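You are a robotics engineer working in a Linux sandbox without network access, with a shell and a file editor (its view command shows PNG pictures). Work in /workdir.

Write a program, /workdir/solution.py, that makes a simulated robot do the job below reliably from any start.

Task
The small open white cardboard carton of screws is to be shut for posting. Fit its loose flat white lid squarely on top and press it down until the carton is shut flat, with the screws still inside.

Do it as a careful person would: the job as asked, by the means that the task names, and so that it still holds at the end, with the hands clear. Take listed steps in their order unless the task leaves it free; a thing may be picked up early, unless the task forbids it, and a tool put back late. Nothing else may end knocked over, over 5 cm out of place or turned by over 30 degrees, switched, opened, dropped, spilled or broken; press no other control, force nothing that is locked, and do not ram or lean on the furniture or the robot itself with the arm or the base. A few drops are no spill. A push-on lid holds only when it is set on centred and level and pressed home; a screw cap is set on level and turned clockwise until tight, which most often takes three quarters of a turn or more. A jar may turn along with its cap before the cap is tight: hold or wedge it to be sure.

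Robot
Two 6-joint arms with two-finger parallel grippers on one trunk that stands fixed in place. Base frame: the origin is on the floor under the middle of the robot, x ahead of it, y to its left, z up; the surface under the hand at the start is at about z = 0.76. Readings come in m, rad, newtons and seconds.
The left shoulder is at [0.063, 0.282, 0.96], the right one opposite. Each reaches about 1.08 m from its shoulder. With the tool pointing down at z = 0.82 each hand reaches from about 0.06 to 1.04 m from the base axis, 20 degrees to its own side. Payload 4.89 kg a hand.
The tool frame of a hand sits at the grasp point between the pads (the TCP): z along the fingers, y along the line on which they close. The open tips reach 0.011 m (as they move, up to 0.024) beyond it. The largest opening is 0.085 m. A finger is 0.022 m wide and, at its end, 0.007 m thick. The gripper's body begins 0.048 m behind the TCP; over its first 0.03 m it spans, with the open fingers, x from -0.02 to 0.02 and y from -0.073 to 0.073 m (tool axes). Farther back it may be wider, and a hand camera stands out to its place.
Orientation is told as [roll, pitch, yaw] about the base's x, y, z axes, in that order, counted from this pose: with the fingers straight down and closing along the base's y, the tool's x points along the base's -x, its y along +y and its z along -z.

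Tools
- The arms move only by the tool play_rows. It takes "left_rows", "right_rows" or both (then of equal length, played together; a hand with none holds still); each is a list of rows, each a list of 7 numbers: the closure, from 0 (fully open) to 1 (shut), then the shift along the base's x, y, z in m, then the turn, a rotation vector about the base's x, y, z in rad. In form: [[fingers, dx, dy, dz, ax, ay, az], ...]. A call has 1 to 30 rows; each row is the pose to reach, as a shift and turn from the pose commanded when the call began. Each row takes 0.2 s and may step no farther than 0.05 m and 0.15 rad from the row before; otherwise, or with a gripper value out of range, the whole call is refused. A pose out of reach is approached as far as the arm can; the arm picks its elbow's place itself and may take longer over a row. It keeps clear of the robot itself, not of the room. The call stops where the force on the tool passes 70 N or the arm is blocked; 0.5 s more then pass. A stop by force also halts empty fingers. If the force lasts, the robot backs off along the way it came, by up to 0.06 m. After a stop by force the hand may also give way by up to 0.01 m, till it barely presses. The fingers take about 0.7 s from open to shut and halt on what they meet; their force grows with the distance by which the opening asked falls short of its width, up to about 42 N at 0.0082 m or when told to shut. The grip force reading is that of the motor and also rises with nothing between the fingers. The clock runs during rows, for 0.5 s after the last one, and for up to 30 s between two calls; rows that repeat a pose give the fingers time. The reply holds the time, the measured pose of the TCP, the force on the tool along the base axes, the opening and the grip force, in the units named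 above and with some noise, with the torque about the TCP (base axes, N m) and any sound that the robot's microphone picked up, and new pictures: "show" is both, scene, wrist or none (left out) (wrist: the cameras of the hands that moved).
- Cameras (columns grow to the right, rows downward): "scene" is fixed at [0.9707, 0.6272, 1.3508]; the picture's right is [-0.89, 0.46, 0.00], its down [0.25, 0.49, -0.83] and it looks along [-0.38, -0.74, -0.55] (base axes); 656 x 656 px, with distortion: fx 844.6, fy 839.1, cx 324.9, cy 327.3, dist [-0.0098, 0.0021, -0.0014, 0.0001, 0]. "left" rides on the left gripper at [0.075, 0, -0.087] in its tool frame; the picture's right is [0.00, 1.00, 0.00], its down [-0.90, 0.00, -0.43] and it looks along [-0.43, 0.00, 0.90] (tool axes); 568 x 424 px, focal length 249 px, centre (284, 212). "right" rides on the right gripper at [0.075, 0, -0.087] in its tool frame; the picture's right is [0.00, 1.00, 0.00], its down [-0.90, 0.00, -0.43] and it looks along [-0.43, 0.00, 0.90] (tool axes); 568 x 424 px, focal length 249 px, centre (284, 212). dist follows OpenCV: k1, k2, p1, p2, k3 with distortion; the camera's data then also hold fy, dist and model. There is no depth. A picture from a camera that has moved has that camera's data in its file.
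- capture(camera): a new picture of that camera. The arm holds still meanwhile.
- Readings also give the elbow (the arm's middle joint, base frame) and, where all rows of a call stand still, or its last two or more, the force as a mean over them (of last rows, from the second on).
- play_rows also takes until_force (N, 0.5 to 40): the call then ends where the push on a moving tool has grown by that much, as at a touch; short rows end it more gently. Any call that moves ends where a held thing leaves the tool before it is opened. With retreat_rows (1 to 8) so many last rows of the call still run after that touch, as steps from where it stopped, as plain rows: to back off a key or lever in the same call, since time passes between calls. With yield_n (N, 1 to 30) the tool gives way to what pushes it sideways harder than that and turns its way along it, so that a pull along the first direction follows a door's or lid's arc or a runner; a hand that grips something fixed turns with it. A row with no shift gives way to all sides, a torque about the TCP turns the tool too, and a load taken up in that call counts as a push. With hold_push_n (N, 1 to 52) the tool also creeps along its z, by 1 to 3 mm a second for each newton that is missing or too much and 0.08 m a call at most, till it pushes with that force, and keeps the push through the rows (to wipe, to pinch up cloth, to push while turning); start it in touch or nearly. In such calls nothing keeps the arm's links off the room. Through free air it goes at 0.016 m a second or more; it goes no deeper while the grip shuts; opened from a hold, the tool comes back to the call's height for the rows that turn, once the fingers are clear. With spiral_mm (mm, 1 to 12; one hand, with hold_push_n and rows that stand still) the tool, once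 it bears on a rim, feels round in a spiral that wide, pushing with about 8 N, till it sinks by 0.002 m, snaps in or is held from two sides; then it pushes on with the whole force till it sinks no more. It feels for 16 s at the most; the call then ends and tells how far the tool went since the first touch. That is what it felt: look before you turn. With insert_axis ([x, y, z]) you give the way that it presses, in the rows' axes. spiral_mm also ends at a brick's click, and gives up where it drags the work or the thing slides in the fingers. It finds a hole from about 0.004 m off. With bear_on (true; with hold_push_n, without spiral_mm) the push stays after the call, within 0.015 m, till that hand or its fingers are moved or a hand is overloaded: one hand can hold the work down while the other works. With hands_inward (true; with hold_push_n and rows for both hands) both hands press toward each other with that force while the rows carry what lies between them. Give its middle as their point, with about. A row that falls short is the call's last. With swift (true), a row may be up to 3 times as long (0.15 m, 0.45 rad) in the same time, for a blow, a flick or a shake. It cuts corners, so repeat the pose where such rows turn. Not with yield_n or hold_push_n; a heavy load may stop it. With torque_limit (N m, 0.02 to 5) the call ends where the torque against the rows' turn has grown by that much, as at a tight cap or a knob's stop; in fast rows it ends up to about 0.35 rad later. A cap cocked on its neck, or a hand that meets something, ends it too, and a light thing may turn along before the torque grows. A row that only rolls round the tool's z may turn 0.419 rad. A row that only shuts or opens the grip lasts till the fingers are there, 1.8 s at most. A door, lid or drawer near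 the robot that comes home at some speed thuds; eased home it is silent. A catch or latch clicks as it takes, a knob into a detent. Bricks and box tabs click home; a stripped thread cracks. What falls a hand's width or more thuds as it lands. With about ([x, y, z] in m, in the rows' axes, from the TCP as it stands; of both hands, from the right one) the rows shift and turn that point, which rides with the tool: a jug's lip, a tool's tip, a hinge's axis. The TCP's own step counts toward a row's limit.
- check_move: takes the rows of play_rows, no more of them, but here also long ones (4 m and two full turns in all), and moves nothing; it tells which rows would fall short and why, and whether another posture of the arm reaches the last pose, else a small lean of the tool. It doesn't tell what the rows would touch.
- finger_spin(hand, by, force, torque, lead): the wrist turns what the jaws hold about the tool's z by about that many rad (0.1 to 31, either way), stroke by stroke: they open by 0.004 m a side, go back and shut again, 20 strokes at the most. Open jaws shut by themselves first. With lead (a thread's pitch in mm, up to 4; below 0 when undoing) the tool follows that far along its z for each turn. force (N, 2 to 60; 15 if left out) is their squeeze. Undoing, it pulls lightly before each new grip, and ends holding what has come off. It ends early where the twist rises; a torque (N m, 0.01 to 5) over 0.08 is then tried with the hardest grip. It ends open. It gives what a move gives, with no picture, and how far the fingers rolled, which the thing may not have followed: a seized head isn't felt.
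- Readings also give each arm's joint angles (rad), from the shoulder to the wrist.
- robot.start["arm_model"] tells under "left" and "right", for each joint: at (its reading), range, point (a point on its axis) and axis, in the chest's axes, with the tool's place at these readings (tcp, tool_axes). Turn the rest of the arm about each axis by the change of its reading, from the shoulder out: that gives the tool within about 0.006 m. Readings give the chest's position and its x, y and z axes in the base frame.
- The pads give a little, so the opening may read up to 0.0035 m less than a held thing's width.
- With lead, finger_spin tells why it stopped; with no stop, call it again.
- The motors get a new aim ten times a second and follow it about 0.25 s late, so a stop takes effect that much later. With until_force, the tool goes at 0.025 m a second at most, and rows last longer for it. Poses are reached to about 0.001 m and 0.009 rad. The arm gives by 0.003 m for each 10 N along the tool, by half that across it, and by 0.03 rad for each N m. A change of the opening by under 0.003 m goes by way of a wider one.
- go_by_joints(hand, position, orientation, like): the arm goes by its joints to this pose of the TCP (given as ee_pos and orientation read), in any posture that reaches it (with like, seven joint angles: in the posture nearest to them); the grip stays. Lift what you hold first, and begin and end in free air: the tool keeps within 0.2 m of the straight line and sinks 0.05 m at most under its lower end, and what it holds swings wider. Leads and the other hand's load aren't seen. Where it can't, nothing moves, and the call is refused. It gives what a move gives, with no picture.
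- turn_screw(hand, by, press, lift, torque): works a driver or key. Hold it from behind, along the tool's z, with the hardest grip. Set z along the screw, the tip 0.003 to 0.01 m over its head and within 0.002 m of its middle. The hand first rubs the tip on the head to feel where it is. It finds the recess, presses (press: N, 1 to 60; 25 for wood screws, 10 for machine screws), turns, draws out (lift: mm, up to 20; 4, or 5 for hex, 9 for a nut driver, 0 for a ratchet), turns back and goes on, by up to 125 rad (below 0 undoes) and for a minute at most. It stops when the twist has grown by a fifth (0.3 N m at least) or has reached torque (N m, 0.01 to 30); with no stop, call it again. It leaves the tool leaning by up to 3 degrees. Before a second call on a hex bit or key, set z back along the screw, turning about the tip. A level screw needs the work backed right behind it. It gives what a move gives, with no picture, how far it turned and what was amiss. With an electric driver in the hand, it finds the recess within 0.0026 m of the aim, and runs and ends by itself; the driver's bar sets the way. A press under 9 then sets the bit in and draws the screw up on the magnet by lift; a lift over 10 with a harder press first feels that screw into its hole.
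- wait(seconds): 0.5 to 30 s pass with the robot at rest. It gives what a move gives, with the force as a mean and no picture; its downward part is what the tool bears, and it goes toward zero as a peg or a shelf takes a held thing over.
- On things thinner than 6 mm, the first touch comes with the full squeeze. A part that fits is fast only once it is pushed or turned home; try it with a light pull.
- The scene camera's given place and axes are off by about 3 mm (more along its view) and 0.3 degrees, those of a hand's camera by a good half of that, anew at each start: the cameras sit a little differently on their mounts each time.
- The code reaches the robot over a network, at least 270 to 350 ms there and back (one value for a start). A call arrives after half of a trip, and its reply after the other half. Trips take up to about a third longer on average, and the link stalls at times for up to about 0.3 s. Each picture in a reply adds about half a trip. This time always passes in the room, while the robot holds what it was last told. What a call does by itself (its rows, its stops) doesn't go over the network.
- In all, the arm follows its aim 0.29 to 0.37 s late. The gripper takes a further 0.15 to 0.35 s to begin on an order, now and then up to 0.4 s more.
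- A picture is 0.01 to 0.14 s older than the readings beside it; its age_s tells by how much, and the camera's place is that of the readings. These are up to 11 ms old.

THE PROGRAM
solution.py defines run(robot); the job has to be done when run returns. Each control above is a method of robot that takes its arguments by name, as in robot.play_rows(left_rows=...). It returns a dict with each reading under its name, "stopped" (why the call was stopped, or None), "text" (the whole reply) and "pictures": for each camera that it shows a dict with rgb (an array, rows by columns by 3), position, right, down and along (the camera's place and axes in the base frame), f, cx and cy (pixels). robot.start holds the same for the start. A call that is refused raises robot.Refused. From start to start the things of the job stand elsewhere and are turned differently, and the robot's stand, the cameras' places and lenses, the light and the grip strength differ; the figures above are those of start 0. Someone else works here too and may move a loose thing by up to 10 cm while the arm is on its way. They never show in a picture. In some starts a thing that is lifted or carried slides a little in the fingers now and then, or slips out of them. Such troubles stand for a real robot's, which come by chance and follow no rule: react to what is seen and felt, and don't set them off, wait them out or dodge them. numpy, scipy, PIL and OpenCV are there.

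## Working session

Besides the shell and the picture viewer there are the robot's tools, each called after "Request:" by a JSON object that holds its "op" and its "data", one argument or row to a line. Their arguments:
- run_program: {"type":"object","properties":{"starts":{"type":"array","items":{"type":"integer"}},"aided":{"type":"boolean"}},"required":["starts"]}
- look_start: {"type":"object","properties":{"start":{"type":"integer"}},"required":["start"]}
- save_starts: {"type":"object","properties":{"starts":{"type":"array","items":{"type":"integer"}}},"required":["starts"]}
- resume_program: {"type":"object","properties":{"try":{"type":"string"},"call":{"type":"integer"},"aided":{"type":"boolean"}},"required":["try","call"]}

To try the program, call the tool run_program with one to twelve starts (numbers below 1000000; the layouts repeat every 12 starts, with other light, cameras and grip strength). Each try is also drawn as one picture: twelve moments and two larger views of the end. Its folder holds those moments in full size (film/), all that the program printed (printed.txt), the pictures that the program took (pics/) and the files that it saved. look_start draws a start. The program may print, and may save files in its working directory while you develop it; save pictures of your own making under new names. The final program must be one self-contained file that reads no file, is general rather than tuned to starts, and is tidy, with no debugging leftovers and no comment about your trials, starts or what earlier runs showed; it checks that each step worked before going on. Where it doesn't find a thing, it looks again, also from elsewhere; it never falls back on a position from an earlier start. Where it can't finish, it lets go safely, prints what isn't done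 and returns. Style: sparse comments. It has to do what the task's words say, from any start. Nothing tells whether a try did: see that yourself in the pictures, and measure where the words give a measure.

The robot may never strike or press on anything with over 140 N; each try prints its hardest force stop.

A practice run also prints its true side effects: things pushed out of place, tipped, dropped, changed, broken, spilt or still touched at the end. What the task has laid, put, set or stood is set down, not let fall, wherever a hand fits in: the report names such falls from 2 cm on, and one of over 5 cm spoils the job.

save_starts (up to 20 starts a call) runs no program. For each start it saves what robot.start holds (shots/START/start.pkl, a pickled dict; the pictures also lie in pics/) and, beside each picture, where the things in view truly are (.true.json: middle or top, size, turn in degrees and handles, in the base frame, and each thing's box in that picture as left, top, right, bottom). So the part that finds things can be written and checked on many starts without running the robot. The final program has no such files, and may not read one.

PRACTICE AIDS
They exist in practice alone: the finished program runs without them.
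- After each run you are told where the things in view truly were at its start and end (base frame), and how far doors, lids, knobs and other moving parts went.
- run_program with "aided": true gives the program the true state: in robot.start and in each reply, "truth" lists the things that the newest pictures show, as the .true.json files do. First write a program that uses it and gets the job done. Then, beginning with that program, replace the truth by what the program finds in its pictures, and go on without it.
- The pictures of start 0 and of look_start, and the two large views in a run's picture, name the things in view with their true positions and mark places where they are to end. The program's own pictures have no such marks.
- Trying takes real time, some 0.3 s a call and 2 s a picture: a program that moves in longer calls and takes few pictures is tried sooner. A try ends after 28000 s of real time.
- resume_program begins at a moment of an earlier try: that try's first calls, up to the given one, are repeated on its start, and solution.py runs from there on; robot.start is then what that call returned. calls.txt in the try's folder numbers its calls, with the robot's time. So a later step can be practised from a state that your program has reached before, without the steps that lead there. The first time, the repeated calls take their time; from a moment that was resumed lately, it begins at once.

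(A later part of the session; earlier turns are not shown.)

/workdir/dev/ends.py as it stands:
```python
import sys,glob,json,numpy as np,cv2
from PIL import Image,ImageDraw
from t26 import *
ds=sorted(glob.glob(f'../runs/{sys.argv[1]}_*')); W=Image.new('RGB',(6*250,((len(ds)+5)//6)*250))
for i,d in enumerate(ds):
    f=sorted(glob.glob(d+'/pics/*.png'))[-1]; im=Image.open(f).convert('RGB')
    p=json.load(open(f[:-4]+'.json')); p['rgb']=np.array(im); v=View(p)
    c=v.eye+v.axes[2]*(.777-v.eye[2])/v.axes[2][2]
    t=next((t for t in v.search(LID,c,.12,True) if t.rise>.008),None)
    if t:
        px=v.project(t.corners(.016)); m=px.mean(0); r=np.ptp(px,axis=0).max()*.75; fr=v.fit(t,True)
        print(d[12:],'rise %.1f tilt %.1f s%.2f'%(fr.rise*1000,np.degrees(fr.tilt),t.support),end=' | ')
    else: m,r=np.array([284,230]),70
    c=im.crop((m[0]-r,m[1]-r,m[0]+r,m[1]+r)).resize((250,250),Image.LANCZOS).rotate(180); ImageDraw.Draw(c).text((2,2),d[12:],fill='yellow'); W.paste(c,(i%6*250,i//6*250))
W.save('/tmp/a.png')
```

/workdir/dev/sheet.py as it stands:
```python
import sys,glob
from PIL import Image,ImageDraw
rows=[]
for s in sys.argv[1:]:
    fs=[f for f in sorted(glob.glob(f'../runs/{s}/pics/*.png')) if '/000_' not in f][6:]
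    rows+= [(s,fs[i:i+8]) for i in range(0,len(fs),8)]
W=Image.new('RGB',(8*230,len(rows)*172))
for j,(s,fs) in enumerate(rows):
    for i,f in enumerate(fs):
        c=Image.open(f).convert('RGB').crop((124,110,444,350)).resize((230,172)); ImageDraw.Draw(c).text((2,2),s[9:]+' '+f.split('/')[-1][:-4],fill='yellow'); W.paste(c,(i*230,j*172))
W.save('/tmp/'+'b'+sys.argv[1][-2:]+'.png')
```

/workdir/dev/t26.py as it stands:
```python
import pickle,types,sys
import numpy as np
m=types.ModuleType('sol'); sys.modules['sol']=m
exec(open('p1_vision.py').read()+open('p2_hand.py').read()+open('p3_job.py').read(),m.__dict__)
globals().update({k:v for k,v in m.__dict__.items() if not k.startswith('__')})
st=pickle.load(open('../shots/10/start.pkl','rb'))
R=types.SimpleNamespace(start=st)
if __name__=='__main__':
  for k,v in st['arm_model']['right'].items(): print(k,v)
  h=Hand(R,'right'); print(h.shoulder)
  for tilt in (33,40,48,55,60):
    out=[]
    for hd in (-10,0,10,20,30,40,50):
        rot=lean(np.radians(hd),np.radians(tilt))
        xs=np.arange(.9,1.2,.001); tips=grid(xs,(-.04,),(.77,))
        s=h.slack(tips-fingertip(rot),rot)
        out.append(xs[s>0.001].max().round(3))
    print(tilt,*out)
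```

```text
truly, at the end (base frame, m): small screw carton middle [0.869, 0.114, 0.768], turned 98.0 degrees; laptop battery middle [0.575, -0.6, 0.768], turned -82.0 degrees; memory module middle [0.604, -0.191, 0.786], turned -96.0 degrees; memory module middle [0.594, -0.19, 0.782], turned -96.0 degrees; first network plug middle [0.717, -0.52, 0.765], turned -90.0 degrees; laptop middle [0.633, -0.184, 0.78], turned -96.0 degrees; solder reel middle [0.7, 0.613, 0.793], turned -90.0 degrees; second network plug middle [0.717, -0.56, 0.765], turned -90.0 degrees; laptop lid middle [0.634, -0.184, 0.764], turned to -0.0 degrees (shut 0.0, open 130.0); blue memory bundle middle [0.806, -0.439, 0.785], turned -114.0 degrees; mouse main button middle [0.792, -0.299, 0.779], slid to -0.0 (shut 0.0, open 0.001); computer mouse middle [0.799, -0.328, 0.774], turned -102.0 degrees; green memory bundle middle [0.82, -0.415, 0.77], turned -126.0 degrees; mouse wheel middle [0.804, -0.303, 0.776], turned to 0.0 degrees (shut 0.0, open 360.0); blue patch lead middle [0.776, -0.577, 0.763]; clear memory tray middle [0.822, -0.417, 0.768], turned -126.0 degrees
truly, parts that move: laptop lid turns from 0 (shut) to 130 (open) degrees: -0 at the start, -0 to -0 on the way, -0 at the end; mouse main button slides from 0 (shut) to 1 (open) mm: -0 at the start, -0 to -0 on the way, -0 at the end; mouse wheel turns from 0 (shut) to 360 (open) degrees: 0 at the start, 0 to 0 on the way, 0 at the end; mouse menu button slides from 0 (shut) to 1 (open) mm: -0 at the start, -0 to -0 on the way, -0 at the end; laptop fan wheel turns from 0 (shut) to 360 (open) degrees: 0 at the start, 0 to 0 on the way, 0 at the end; battery lock slider slides from 0 (shut) to 3 (open) mm: 0 at the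 start, 0 to 0 on the way, 0 at the end; caddy screw turns from 0 (shut) to 720 (open) degrees: 0 at the start, 0 to 0 on the way, 0 at the end; caddy screw turns from 0 (shut) to 720 (open) degrees: 0 at the start, 0 to 0 on the way, 0 at the end

start 48007: the program ran to its end; ended at 169 s after 76 calls; force stops 0; side effects: none; picture: runs/024_start48007/film.png
truly, at the start (base frame, m): small screw carton middle [0.956, 0.036, 0.768], turned -88.0 degrees; memory module middle [0.554, -0.191, 0.786], turned -96.0 degrees; memory module middle [0.544, -0.19, 0.782], turned -96.0 degrees; laptop middle [0.583, -0.184, 0.78], turned -96.0 degrees; laptop lid middle [0.584, -0.184, 0.764], turned to -0.0 degrees (shut 0.0, open 130.0); dust brush middle [0.724, 0.209, 0.765], turned 90.0 degrees; drive caddy middle [0.667, -0.094, 0.785], turned -96.0 degrees; laptop fan wheel middle [0.549, -0.054, 0.785], turned to 0.0 degrees (shut 0.0, open 360.0); blue power board middle [0.78, 0.27, 0.779], turned -90.0 degrees; board holder middle [0.78, 0.27, 0.77], turned -90.0 degrees; mouse main button middle [0.742, -0.299, 0.779], slid to -0.0 (shut 0.0, open 0.001); battery lock slider middle [0.509, -0.031, 0.791], slid to 0.0 (shut 0.0, open 0.003); mouse wheel middle [0.754, -0.303, 0.776], turned to 0.0 degrees (shut 0.0, open 360.0); mouse menu button middle [0.767, -0.304, 0.779], slid to -0.0 (shut 0.0, open 0.001); computer mouse middle [0.749, -0.328, 0.774], turned -102.0 degrees; iron cord middle [0.82, 0.395, 0.771]
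truly, at the end (base frame, m): small screw carton middle [0.954, 0.036, 0.768], turned -88.0 degrees; laptop battery middle [0.525, -0.6, 0.768], turned -82.0 degrees; first network plug middle [0.667, -0.52, 0.765], turned -90.0 degrees; solder reel middle [0.65, 0.614, 0.793], turned -90.0 degrees; memory module middle [0.554, -0.191, 0.786], turned -96.0 degrees; memory module middle [0.544, -0.19, 0.782], turned -96.0 degrees; laptop middle [0.583, -0.184, 0.78], turned -96.0 degrees; second network plug middle [0.667, -0.56, 0.765], turned -90.0 degrees; blue memory bundle middle [0.756, -0.438, 0.785], turned -114.0 degrees; laptop lid middle [0.584, -0.184, 0.764], turned to -0.0 degrees (shut 0.0, open 130.0); mouse main button middle [0.742, -0.299, 0.779], slid to -0.0 (shut 0.0, open 0.001); computer mouse middle [0.749, -0.328, 0.774], turned -102.0 degrees; green memory bundle middle [0.77, -0.415, 0.77], turned -126.0 degrees; mouse wheel middle [0.754, -0.303, 0.776], turned to 0.0 degrees (shut 0.0, open 360.0); clear memory tray middle [0.772, -0.417, 0.768], turned -126.0 degrees; mouse menu button middle [0.767, -0.304, 0.779], slid to -0.0 (shut 0.0, open 0.001)
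truly, parts that move: laptop lid turns from 0 (shut) to 130 (open) degrees: -0 at the start, -0 to -0 on the way, -0 at the end; laptop fan wheel turns from 0 (shut) to 360 (open) degrees: 0 at the start, 0 to 0 on the way, 0 at the end; mouse main button slides from 0 (shut) to 1 (open) mm: -0 at the start, -0 to -0 on the way, -0 at the end; battery lock slider slides from 0 (shut) to 3 (open) mm: 0 at the start, 0 to 0 on the way, 0 at the end; mouse wheel turns from 0 (shut) to 360 (open) degrees: 0 at the start, 0 to 0 on the way, 0 at the end; mouse menu button slides from 0 (shut) to 1 (open) mm: -0 at the start, -0 to -0 on the way, -0 at the end; monitor panel turns from 0 (shut) to 15 (open) degrees: -0 at the start, -0 to -0 on the way, -0 at the end; caddy screw turns from 0 (shut) to 720 (open) degrees: 0 at the start, 0 to 0 on the way, 0 at the end

start 48008: the program ran to its end; ended at 233 s after 111 calls; force stops 0; side effects: none; picture: runs/024_start48008/film.png
truly, at the start (base frame, m): small screw carton middle [0.868, 0.042, 0.768], turned -140.0 degrees; memory module middle [0.604, -0.191, 0.786], turned -96.0 degrees; memory module middle [0.594, -0.19, 0.782], turned -96.0 degrees; laptop middle [0.633, -0.184, 0.78], turned -96.0 degrees; laptop lid middle [0.634, -0.184, 0.764], turned to -0.0 degrees (shut 0.0, open 130.0); battery lock slider middle [0.559, -0.031, 0.791], slid to 0.0 (shut 0.0, open 0.003); laptop fan wheel middle [0.599, -0.055, 0.785], turned to 0.0 degrees (shut 0.0, open 360.0); dust brush middle [0.774, 0.208, 0.765], turned 90.0 degrees; caddy screw middle [0.741, -0.156, 0.79], turned to 0.0 degrees (shut 0.0, open 720.0); drive caddy middle [0.717, -0.094, 0.785], turned -96.0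 degrees; blue power board middle [0.83, 0.27, 0.779], turned -90.0 degrees; board holder middle [0.83, 0.27, 0.77], turned -90.0 degrees; card reader middle [0.776, 0.01, 0.764], turned 77.0 degrees; mouse main button middle [0.792, -0.299, 0.779], slid to -0.0 (shut 0.0, open 0.001); iron cord middle [0.87, 0.395, 0.771]; computer mouse middle [0.799, -0.328, 0.774], turned -102.0 degrees
truly, at the end (base frame, m): small screw carton middle [0.868, 0.042, 0.768], turned -139.0 degrees; laptop battery middle [0.575, -0.6, 0.768], turned -82.0 degrees; memory module middle [0.604, -0.191, 0.786], turned -96.0 degrees; memory module middle [0.594, -0.19, 0.782], turned -96.0 degrees; first network plug middle [0.717, -0.52, 0.765], turned -90.0 degrees; laptop middle [0.633, -0.184, 0.78], turned -96.0 degrees; solder reel middle [0.7, 0.613, 0.793], turned -90.0 degrees; second network plug middle [0.717, -0.56, 0.765], turned -90.0 degrees; laptop lid middle [0.634, -0.184, 0.764], turned to -0.0 degrees (shut 0.0, open 130.0); blue memory bundle middle [0.806, -0.439, 0.785], turned -114.0 degrees; mouse main button middle [0.792, -0.299, 0.779], slid to -0.0 (shut 0.0, open 0.001); computer mouse middle [0.799, -0.328, 0.774], turned -102.0 degrees; green memory bundle middle [0.82, -0.415, 0.77], turned -126.0 degrees; blue patch lead middle [0.776, -0.577, 0.763]; clear memory tray middle [0.822, -0.417, 0.768], turned -126.0 degrees; mouse menu button middle [0.817, -0.304, 0.779], slid to -0.0 (shut 0.0, open 0.001)
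truly, parts that move: laptop lid turns from 0 (shut) to 130 (open) degrees: -0 at the start, -0 to -0 on the way, -0 at the end; battery lock slider slides from 0 (shut) to 3 (open) mm: 0 at the start, 0 to 0 on the way, 0 at the end; laptop fan wheel turns from 0 (shut) to 360 (open) degrees: 0 at the start, 0 to 0 on the way, 0 at the end; caddy screw turns from 0 (shut) to 720 (open) degrees: 0 at the start, 0 to 0 on the way, 0 at the end; mouse main button slides from 0 (shut) to 1 (open) mm: -0 at the start, -0 to -0 on the way, -0 at the end; mouse menu button slides from 0 (shut) to 1 (open) mm: -0 at the start, -0 to -0 on the way, -0 at the end; pad enter key slides from 0 (shut) to 3 (open) mm: -0 at the start, -0 to -0 on the way, -0 at the end; caddy screw turns from 0 (shut) to 720 (open) degrees: 0 at the start, 0 to 0 on the way, 0 at the end

start 48009: the program ran to its end; ended at 307 s after 160 calls; force stops 0; side effects: none; picture: runs/024_start48009/film.png
truly, at the start (base frame, m): small screw carton middle [0.85, 0.062, 0.768], turned -102.0 degrees; memory module middle [0.604, -0.191, 0.786], turned -96.0 degrees; laptop middle [0.633, -0.184, 0.78], turned -96.0 degrees; memory module middle [0.594, -0.19, 0.782], turned -96.0 degrees; laptop lid middle [0.634, -0.184, 0.764], turned to -0.0 degrees (shut 0.0, open 130.0); mouse main button middle [0.792, -0.299, 0.779], slid to -0.0 (shut 0.0, open 0.001); mouse wheel middle [0.804, -0.303, 0.776], turned to 0.0 degrees (shut 0.0, open 360.0); computer mouse middle [0.799, -0.328, 0.774], turned -102.0 degrees; mouse menu button middle [0.817, -0.304, 0.779], slid to -0.0 (shut 0.0, open 0.001); drive caddy middle [0.717, -0.094, 0.785], turned -96.0 degrees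; blue memory bundle middle [0.806, -0.439, 0.785], turned -114.0 degrees; dust brush middle [0.774, 0.208, 0.765], turned 90.0 degrees; green memory bundle middle [0.82, -0.415, 0.77], turned -126.0 degrees; laptop fan wheel middle [0.599, -0.055, 0.785], turned to 0.0 degrees (shut 0.0, open 360.0); clear memory tray middle [0.822, -0.417, 0.768], turned -126.0 degrees; blue power board middle [0.83, 0.27, 0.779], turned -90.0 degrees
truly, at the end (base frame, m): small screw carton middle [0.85, 0.063, 0.768], turned -102.0 degrees; laptop battery middle [0.575, -0.6, 0.768], turned -82.0 degrees; memory module middle [0.604, -0.191, 0.786], turned -96.0 degrees; memory module middle [0.594, -0.19, 0.782], turned -96.0 degrees; first network plug middle [0.717, -0.52, 0.765], turned -90.0 degrees; solder reel middle [0.7, 0.613, 0.793], turned -90.0 degrees; laptop middle [0.633, -0.184, 0.78], turned -96.0 degrees; second network plug middle [0.717, -0.56, 0.765], turned -90.0 degrees; laptop lid middle [0.634, -0.184, 0.764], turned to -0.0 degrees (shut 0.0, open 130.0); blue memory bundle middle [0.806, -0.439, 0.785], turned -114.0 degrees; mouse main button middle [0.792, -0.299, 0.779], slid to -0.0 (shut 0.0, open 0.001); computer mouse middle [0.799, -0.328, 0.774], turned -102.0 degrees; green memory bundle middle [0.82, -0.415, 0.77], turned -126.0 degrees; mouse wheel middle [0.804, -0.303, 0.776], turned to 0.0 degrees (shut 0.0, open 360.0); blue patch lead middle [0.776, -0.577, 0.763]; rechargeable cell middle [0.816, 0.514, 0.767], turned -82.0 degrees
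truly, parts that move: laptop lid turns from 0 (shut) to 130 (open) degrees: -0 at the start, -0 to -0 on the way, -0 at the end; mouse main button slides from 0 (shut) to 1 (open) mm: -0 at the start, -0 to -0 on the way, -0 at the end; mouse wheel turns from 0 (shut) to 360 (open) degrees: 0 at the start, 0 to 0 on the way, 0 at the end; mouse menu button slides from 0 (shut) to 1 (open) mm: -0 at the start, -0 to -0 on the way, -0 at the end; laptop fan wheel turns from 0 (shut) to 360 (open) degrees: 0 at the start, 0 to 0 on the way, 0 at the end; battery lock slider slides from 0 (shut) to 3 (open) mm: 0 at the start, 0 to 0 on the way, 0 at the end; monitor panel turns from 0 (shut) to 15 (open) degrees: -0 at the start, -0 to -0 on the way, -0 at the end; caddy screw turns from 0 (shut) to 720 (open) degrees: 0 at the start, 0 to 0 on the way, 0 at the end

start 48010: the program ran to its end; ended at 204 s after 91 calls; force stops 0; side effects: none; picture: runs/024_start48010/film.png
truly, at the start (base frame, m): small screw carton middle [1.046, -0.029, 0.768], turned 174.0 degrees; battery lock slider middle [0.559, -0.031, 0.791], slid to 0.0 (shut 0.0, open 0.003); memory module middle [0.604, -0.191, 0.786], turned -96.0 degrees; memory module middle [0.594, -0.19, 0.782], turned -96.0 degrees; laptop fan wheel middle [0.599, -0.055, 0.785], turned to 0.0 degrees (shut 0.0, open 360.0); laptop middle [0.633, -0.184, 0.78], turned -96.0 degrees; laptop lid middle [0.634, -0.184, 0.764], turned to -0.0 degrees (shut 0.0, open 130.0); dust brush middle [0.774, 0.208, 0.765], turned 90.0 degrees; card reader middle [0.776, 0.01, 0.764], turned 77.0 degrees; drive caddy middle [0.717, -0.094, 0.785], turned -96.0 degrees; blue power board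 middle [0.83, 0.27, 0.779], turned -90.0 degrees; board holder middle [0.83, 0.27, 0.77], turned -90.0 degrees; mouse main button middle [0.792, -0.299, 0.779], slid to -0.0 (shut 0.0, open 0.001); computer mouse middle [0.799, -0.328, 0.774], turned -102.0 degrees; mouse menu button middle [0.817, -0.304, 0.779], slid to -0.0 (shut 0.0, open 0.001); screw carton lid middle [0.84, -0.08, 0.761], turned -90.0 degrees
truly, at the end (base frame, m): small screw carton middle [1.046, -0.031, 0.768], turned 175.0 degrees; laptop battery middle [0.575, -0.6, 0.768], turned -82.0 degrees; memory module middle [0.604, -0.191, 0.786], turned -96.0 degrees; memory module middle [0.594, -0.19, 0.782], turned -96.0 degrees; first network plug middle [0.717, -0.52, 0.765], turned -90.0 degrees; laptop middle [0.633, -0.184, 0.78], turned -96.0 degrees; solder reel middle [0.7, 0.613, 0.793], turned -90.0 degrees; second network plug middle [0.717, -0.56, 0.765], turned -90.0 degrees; laptop lid middle [0.634, -0.184, 0.764], turned to -0.0 degrees (shut 0.0, open 130.0); blue memory bundle middle [0.806, -0.439, 0.785], turned -114.0 degrees; mouse main button middle [0.792, -0.299, 0.779], slid to -0.0 (shut 0.0, open 0.001); computer mouse middle [0.799, -0.328, 0.774], turned -102.0 degrees; green memory bundle middle [0.82, -0.415, 0.77], turned -126.0 degrees; blue patch lead middle [0.776, -0.577, 0.763]; clear memory tray middle [0.822, -0.417, 0.768], turned -126.0 degrees; rechargeable cell middle [0.816, 0.514, 0.767], turned -82.0 degrees
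truly, parts that move: battery lock slider slides from 0 (shut) to 3 (open) mm: 0 at the start, 0 to 0 on the way, 0 at the end; laptop fan wheel turns from 0 (shut) to 360 (open) degrees: 0 at the start, 0 to 0 on the way, 0 at the end; laptop lid turns from 0 (shut) to 130 (open) degrees: -0 at the start, -0 to -0 on the way, -0 at the end; mouse main button slides from 0 (shut) to 1 (open) mm: -0 at the start, -0 to -0 on the way, -0 at the end; mouse menu button slides from 0 (shut) to 1 (open) mm: -0 at the start, -0 to -0 on the way, -0 at the end; monitor panel turns from 0 (shut) to 15 (open) degrees: -0 at the start, -0 to -0 on the way, -0 at the end; caddy screw turns from 0 (shut) to 720 (open) degrees: 0 at the start, 0 to 0 on the way, 0 at the end; caddy screw turns from 0 (shut) to 720 (open) degrees: 0 at the start, 0 to 0 on the way, 0 at the end

start 48011: the program ran to its end; ended at 169 s after 74 calls; force stops 0; side effects: none; picture: runs/024_start48011/film.png
truly, at the start (base frame, m): small screw carton middle [0.989, 0.028, 0.768], turned 117.0 degrees; laptop middle [0.583, -0.184, 0.78], turned -96.0 degrees; memory module middle [0.554, -0.191, 0.786], turned -96.0 degrees; memory module middle [0.544, -0.19, 0.782], turned -96.0 degrees; laptop lid middle [0.584, -0.184, 0.764], turned to -0.0 degrees (shut 0.0, open 130.0); mouse main button middle [0.742, -0.299, 0.779], slid to -0.0 (shut 0.0, open 0.001); drive caddy middle [0.667, -0.094, 0.785], turned -96.0 degrees; mouse wheel middle [0.754, -0.303, 0.776], turned to 0.0 degrees (shut 0.0, open 360.0); mouse menu button middle [0.767, -0.304, 0.779], slid to -0.0 (shut 0.0, open 0.001); computer mouse middle [0.749, -0.328, 0.774], turned -102.0 degrees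; dust brush middle [0.724, 0.208, 0.765], turned 90.0 degrees; laptop fan wheel middle [0.549, -0.055, 0.785], turned to 0.0 degrees (shut 0.0, open 360.0); stylus middle [0.842, -0.302, 0.764], turned -116.0 degrees; screw carton lid middle [0.79, -0.08, 0.761], turned -90.0 degrees; blue memory bundle middle [0.756, -0.439, 0.785], turned -114.0 degrees; blue power board middle [0.78, 0.27, 0.779], turned -90.0 degrees
truly, at the end (base frame, m): small screw carton middle [0.988, 0.027, 0.768], turned 118.0 degrees; laptop battery middle [0.525, -0.6, 0.768], turned -82.0 degrees; first network plug middle [0.667, -0.52, 0.765], turned -90.0 degrees; solder reel middle [0.65, 0.613, 0.793], turned -90.0 degrees; memory module middle [0.554, -0.191, 0.786], turned -96.0 degrees; memory module middle [0.544, -0.19, 0.782], turned -96.0 degrees; laptop middle [0.583, -0.184, 0.78], turned -96.0 degrees; second network plug middle [0.667, -0.56, 0.765], turned -90.0 degrees; blue memory bundle middle [0.756, -0.439, 0.785], turned -114.0 degrees; laptop lid middle [0.584, -0.184, 0.764], turned to -0.0 degrees (shut 0.0, open 130.0); mouse main button middle [0.742, -0.299, 0.779], slid to -0.0 (shut 0.0, open 0.001); computer mouse middle [0.749, -0.328, 0.774], turned -102.0 degrees; green memory bundle middle [0.77, -0.415, 0.77], turned -126.0 degrees; clear memory tray middle [0.772, -0.417, 0.768], turned -126.0 degrees; mouse menu button middle [0.767, -0.304, 0.779], slid to -0.0 (shut 0.0, open 0.001); rechargeable cell middle [0.766, 0.514, 0.767], turned -82.0 degrees
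truly, parts that move: laptop lid turns from 0 (shut) to 130 (open) degrees: -0 at the start, -0 to -0 on the way, -0 at the end; mouse main button slides from 0 (shut) to 1 (open) mm: -0 at the start, -0 to -0 on the way, -0 at the end; mouse wheel turns from 0 (shut) to 360 (open) degrees: 0 at the start, 0 to 0 on the way, 0 at the end; mouse menu button slides from 0 (shut) to 1 (open) mm: -0 at the start, -0 to -0 on the way, -0 at the end; laptop fan wheel turns from 0 (shut) to 360 (open) degrees: 0 at the start, 0 to 0 on the way, 0 at the end; battery lock slider slides from 0 (shut) to 3 (open) mm: 0 at the start, 0 to 0 on the way, 0 at the end; caddy screw turns from 0 (shut) to 720 (open) degrees: 0 at the start, 0 to 0 on the way, 0 at the end; caddy screw turns from 0 (shut) to 720 (open) degrees: 0 at the start, 0 to 0 on the way, 0 at the end
```

```bash
cd /workdir/runs; for d in 024_*; do echo "$d $(wc -l < $d/calls.txt) calls; $(ls $d/pics/*.png | wc -l) pics; printed: $(cat $d/printed.txt | head -c 200)"; done; cd ../dev; python3 ends.py 024; python3 sheet.py 024_start48000 024_start48002; python3 sheet.py 024_start48001 024_start48004;  python3 sheet.py 024_start48009; python3 sheet.py 024_start48008 024_start48010
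```

```text
024_start48000 126 calls; 37 pics; printed: 
024_start48001 165 calls; 40 pics; printed: 
024_start48002 97 calls; 38 pics; printed: 
024_start48003 42 calls; 16 pics; printed: 
024_start48004 63 calls; 20 pics; printed: 
024_start48005 81 calls; 21 pics; printed: 
024_start48006 75 calls; 21 pics; printed: 
024_start48007 76 calls; 21 pics; printed: 
024_start48008 111 calls; 30 pics; printed: 
024_start48009 160 calls; 40 pics; printed: 
024_start48010 91 calls; 27 pics; printed: 
024_start48011 74 calls; 21 pics; printed: 
start48000 rise 19.4 tilt 0.3 s1.00 | start48001 rise 16.3 tilt 0.6 s1.00 | start48002 rise 15.0 tilt 0.1 s1.00 | start48003 rise 18.5 tilt 0.3 s1.00 | start48004 rise 17.0 tilt 0.5 s1.00 | start48005 rise 13.6 tilt 0.4 s1.00 | start48006 rise 12.8 tilt 0.0 s1.00 | start48007 rise 17.3 tilt 0.5 s1.00 | start48008 rise 18.2 tilt 0.3 s1.00 | start48009 rise 18.6 tilt 0.2 s0.98 | start48010 rise 19.2 tilt 0.2 s1.00 | start48011 rise 19.6 tilt 0.8 s1.00 | 
```

View /tmp/a.png

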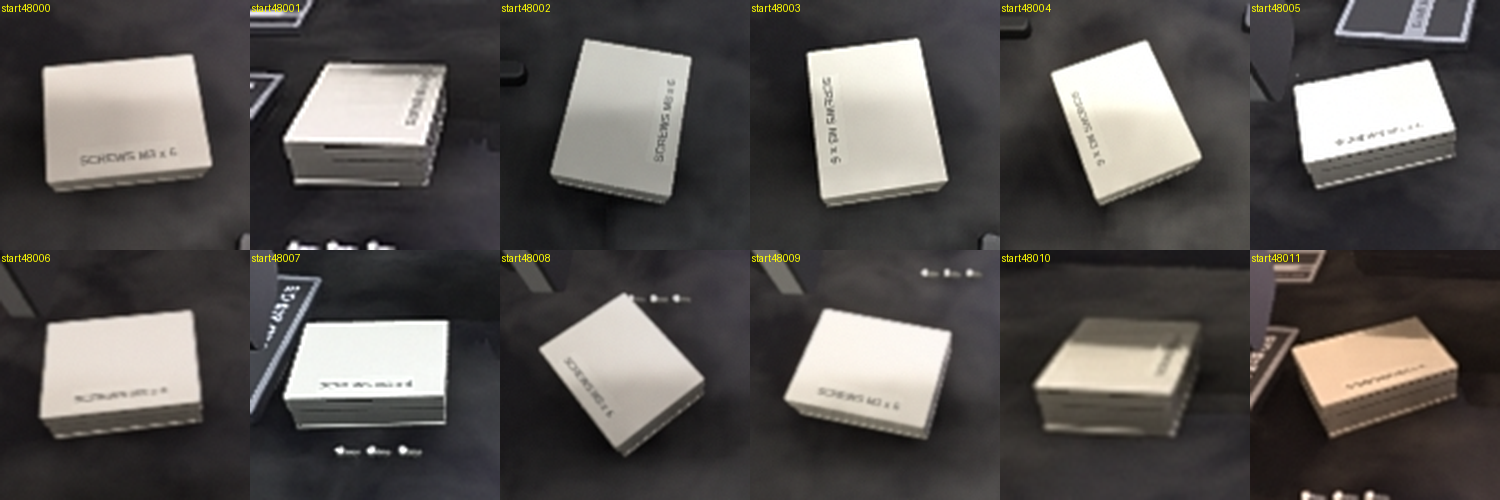

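View /tmp/b01.png

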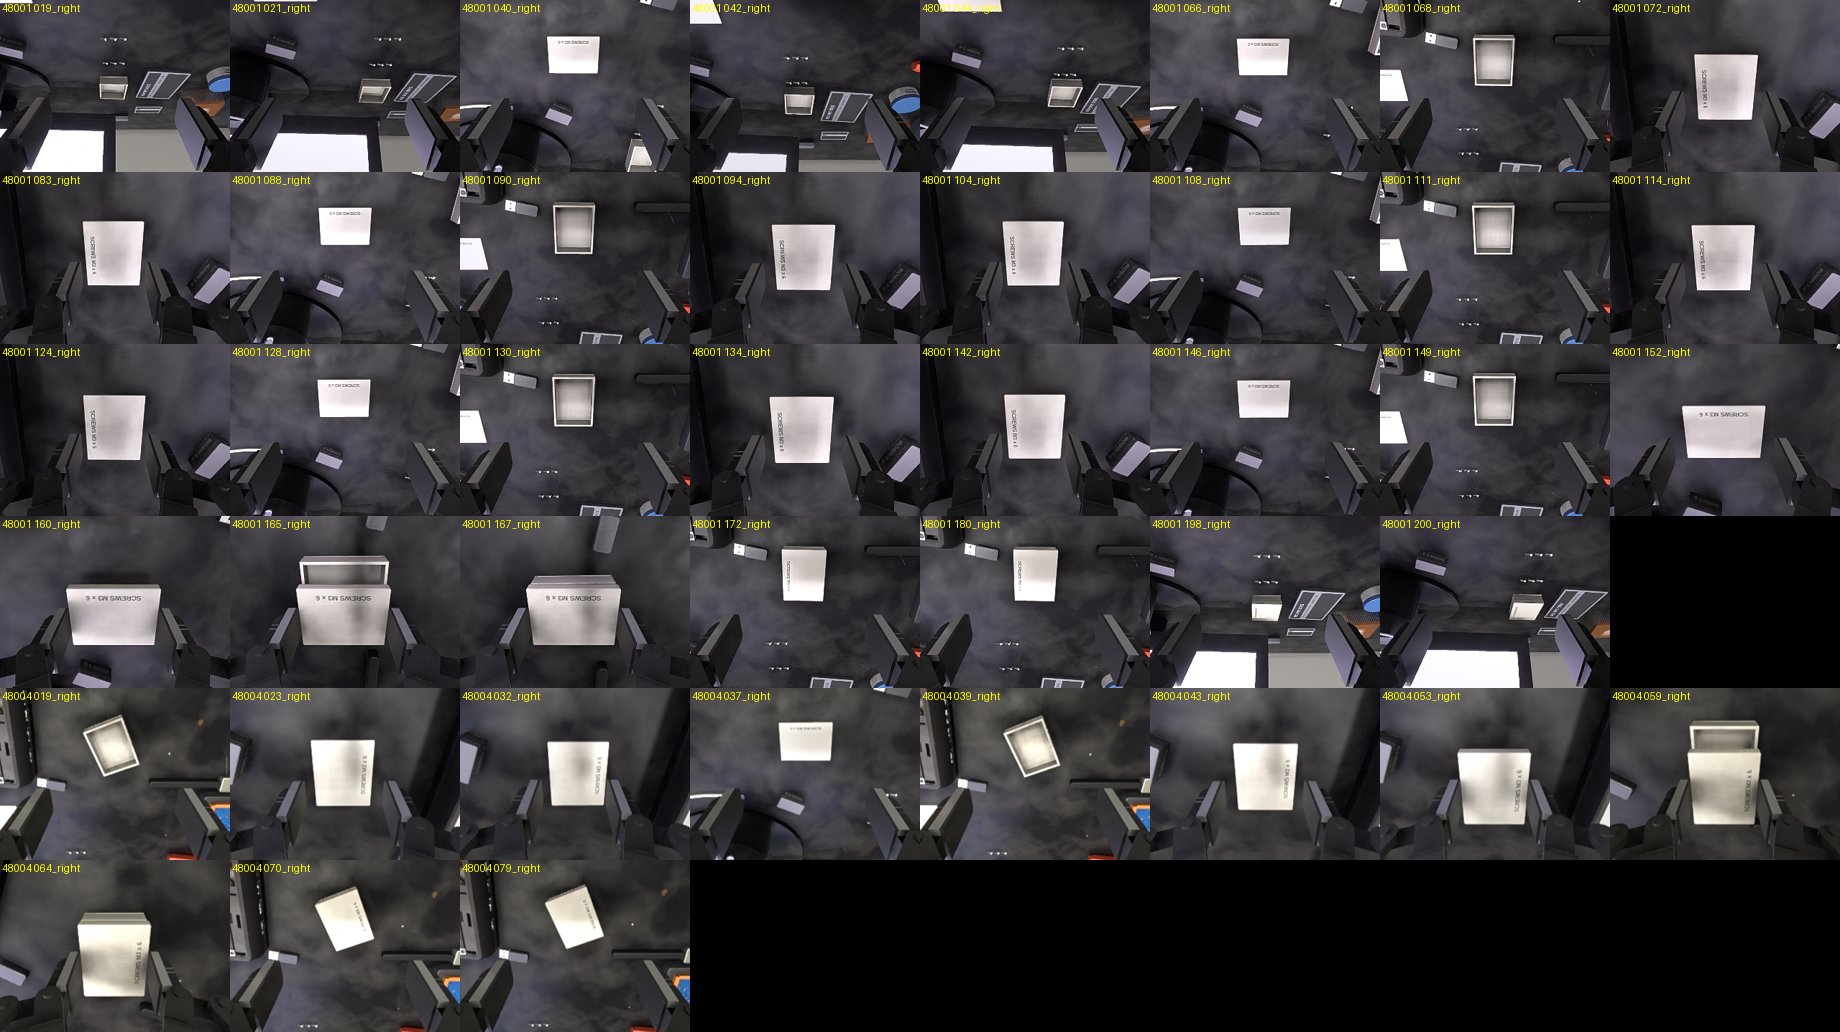

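View /tmp/b09.png

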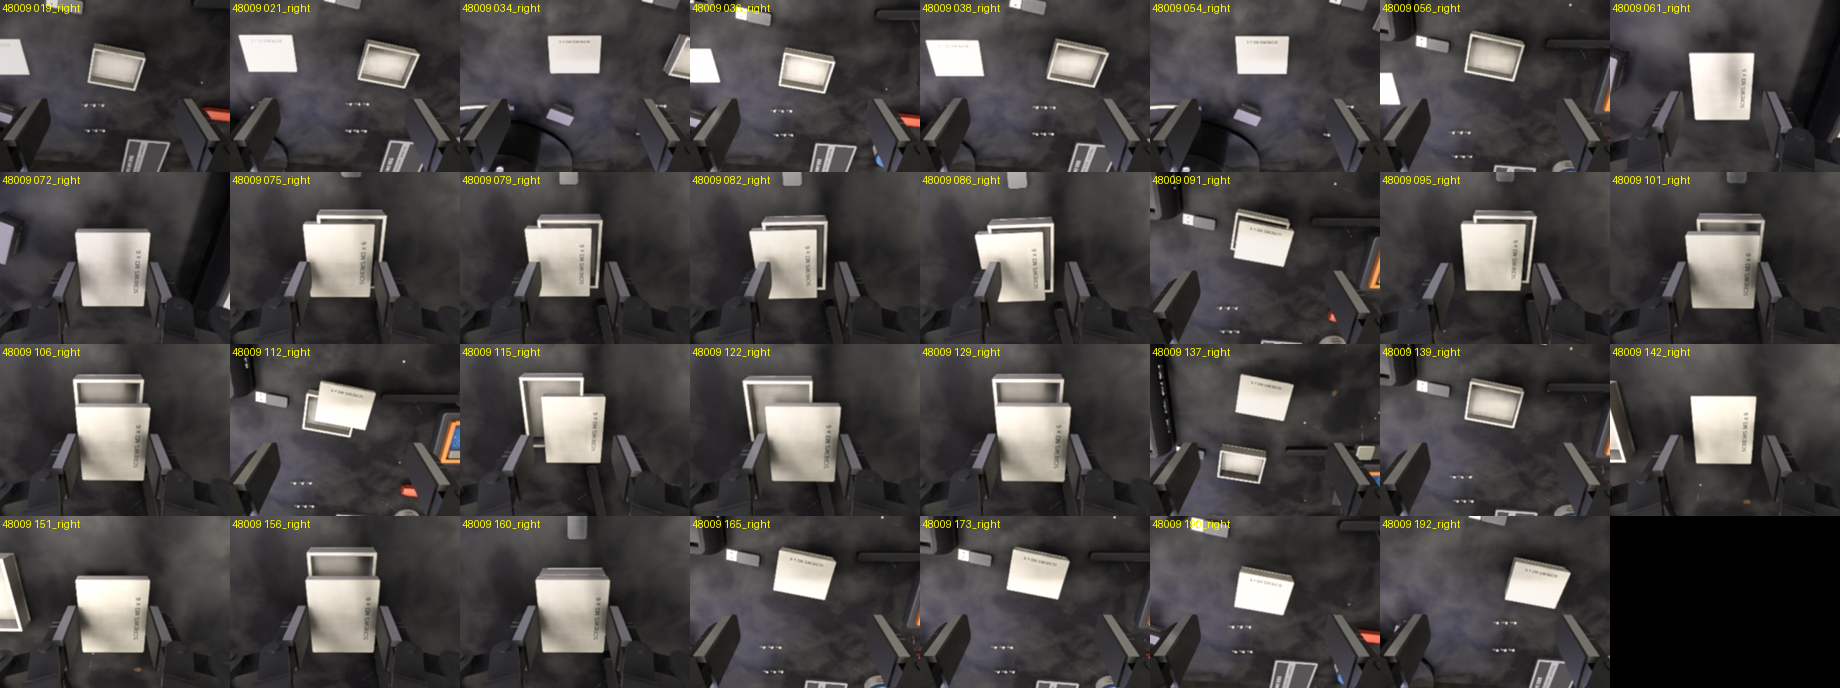

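View /tmp/b00.png

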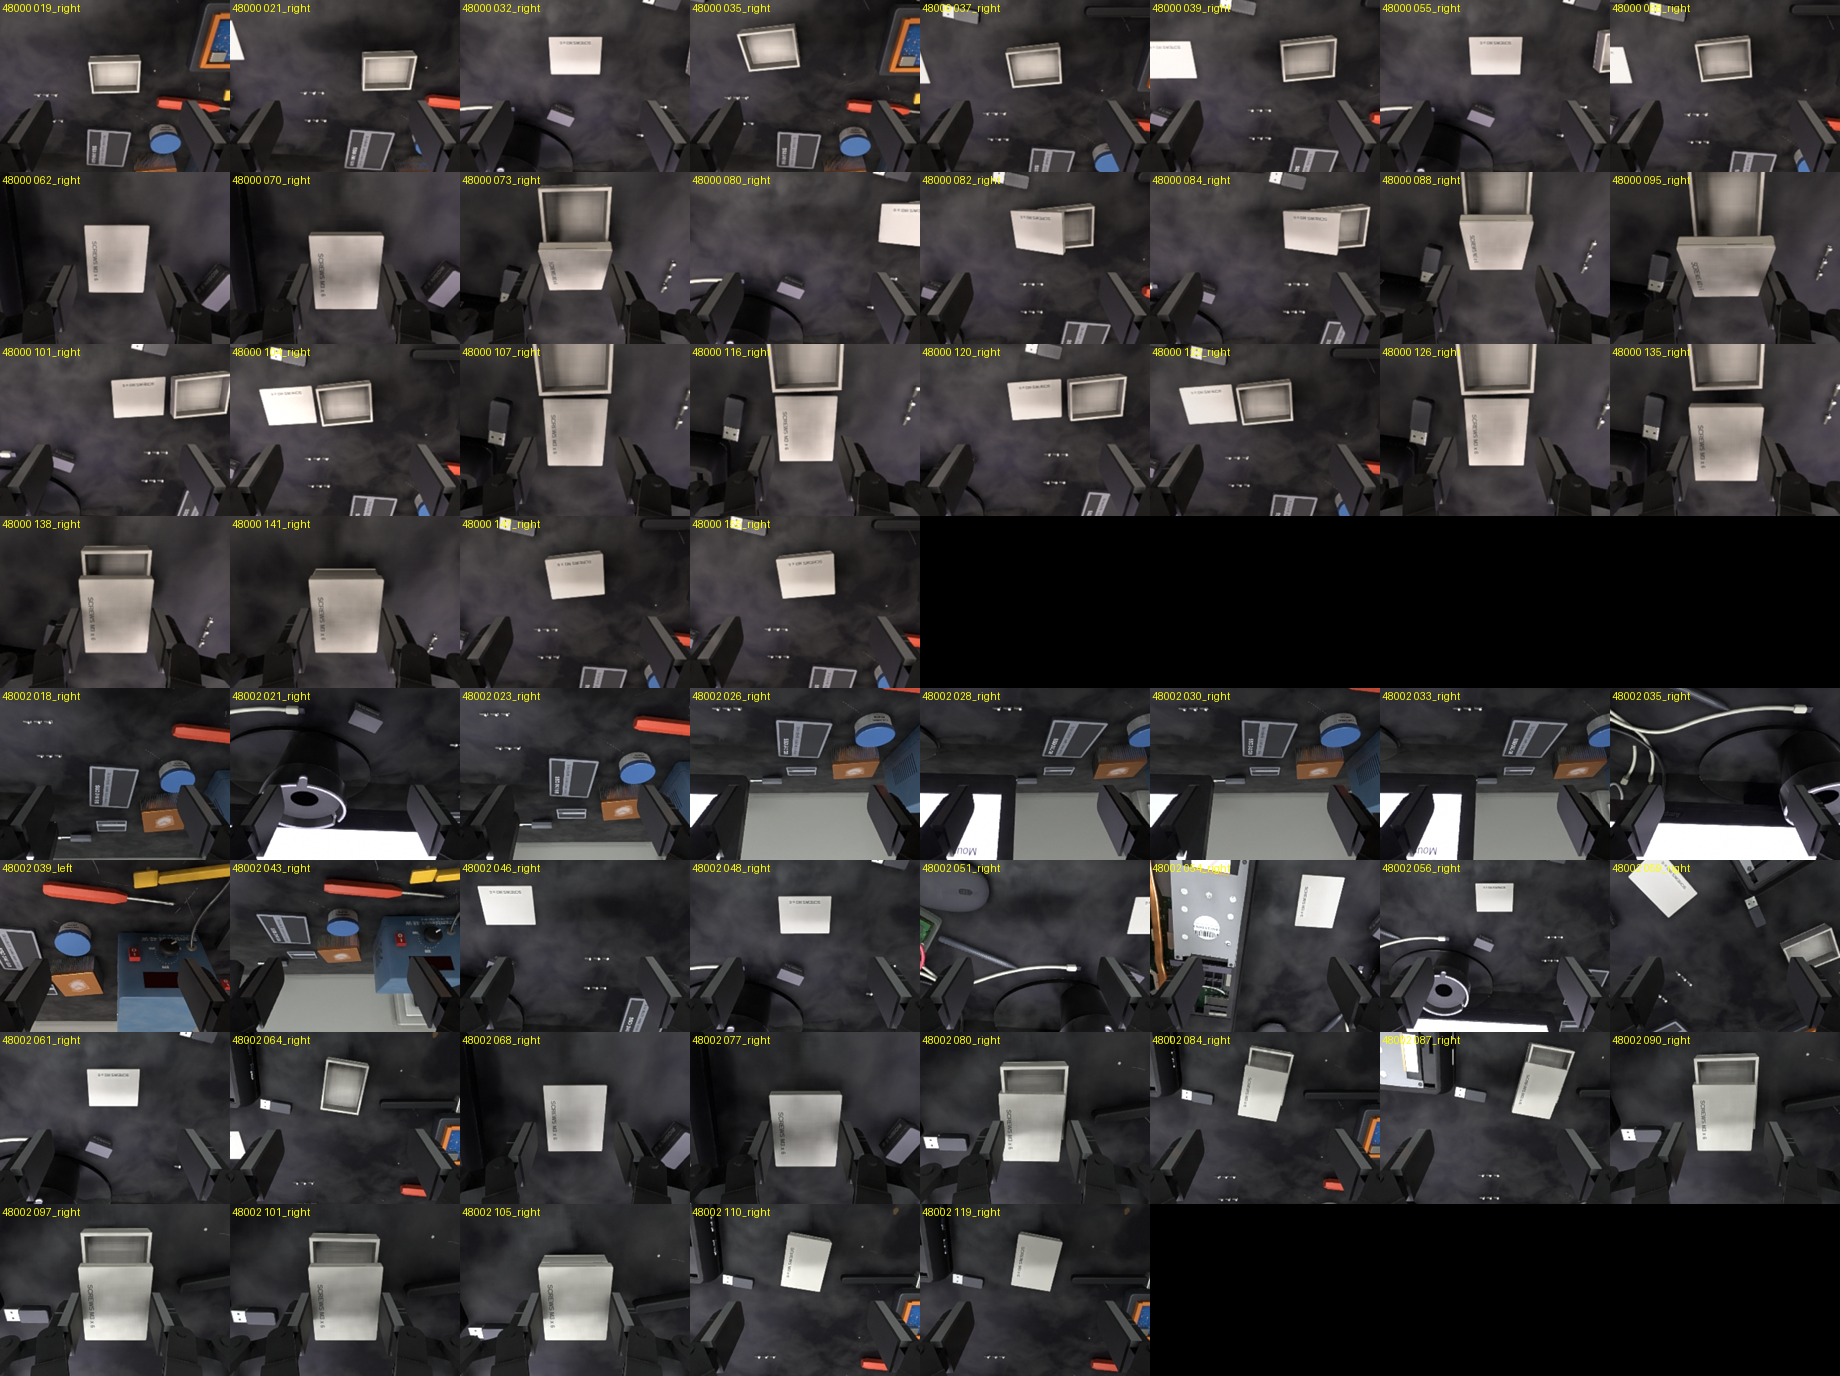

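View /tmp/b08.png

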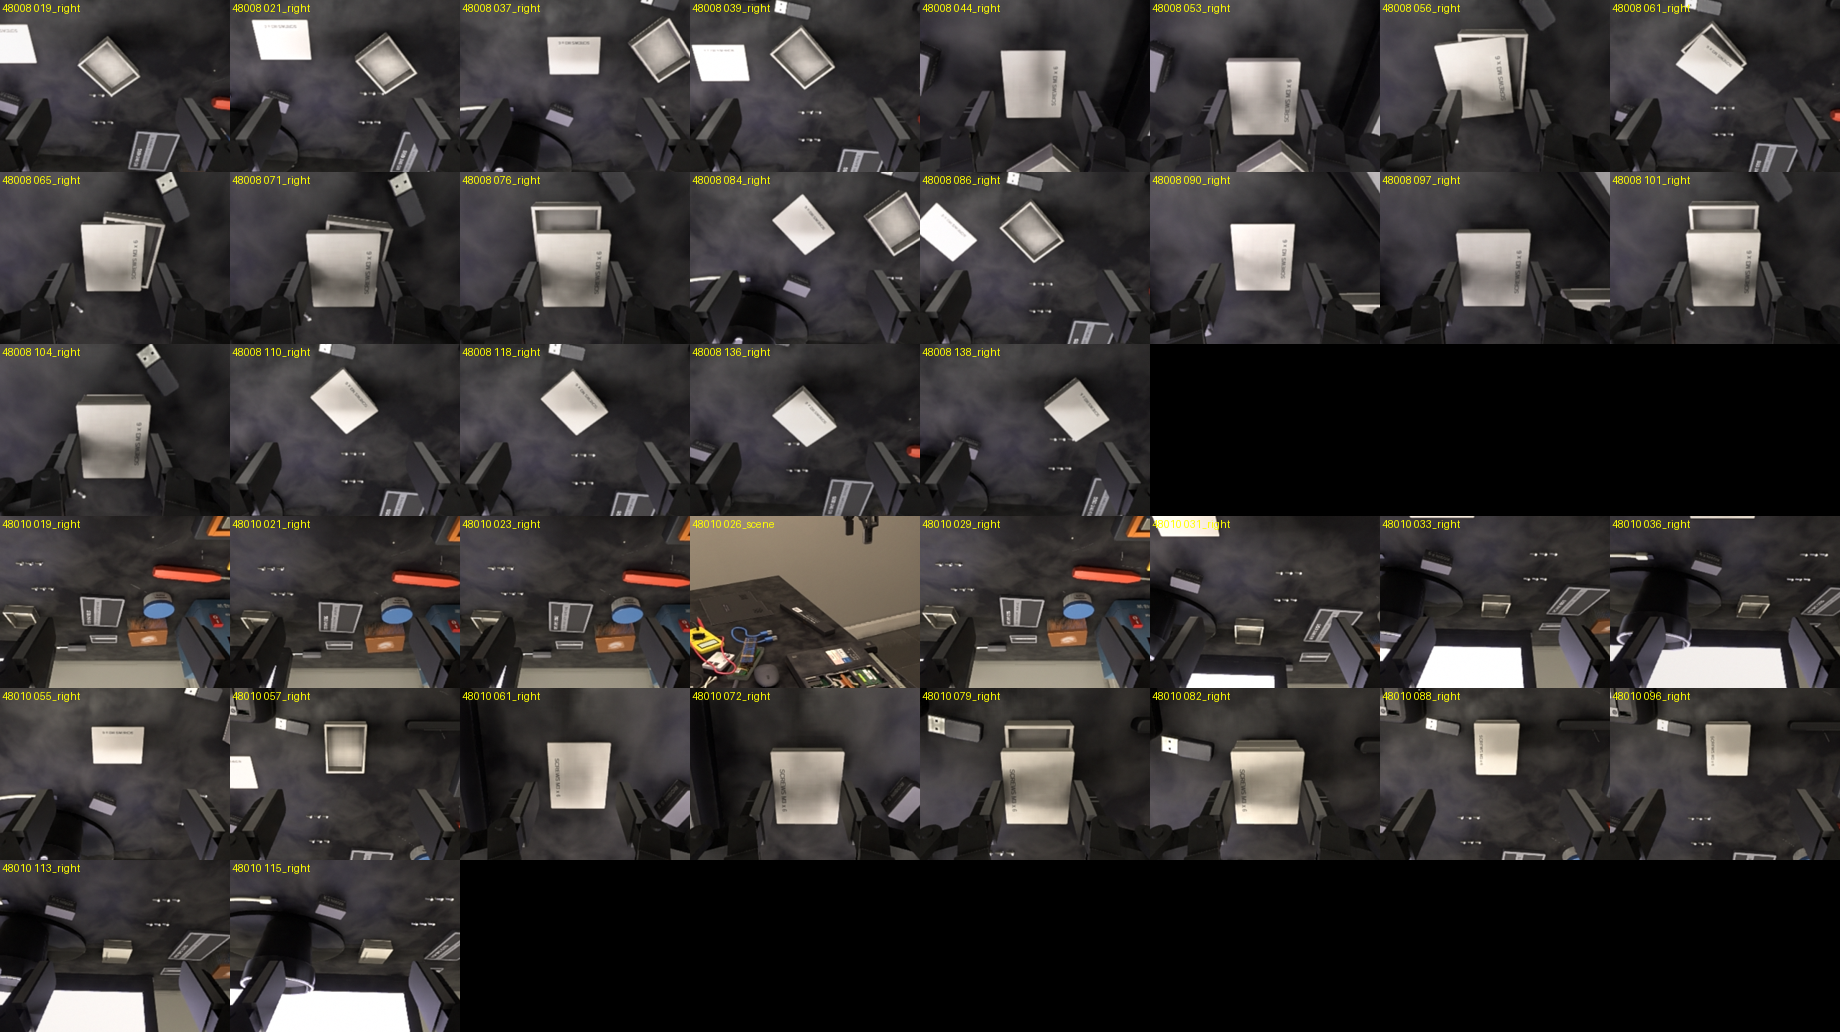

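```bash
cd /workdir; cmp solution.py dev/sol_023.py && cmp solution.py runs/024_start48011/solution.py && echo "solution.py is the tested file"; grep -n "open(\|truth\|pickle\|imwrite\|\.save(" solution.py || echo "no file access, no truth"
```

```text
solution.py is the tested file
no file access, no truth
```

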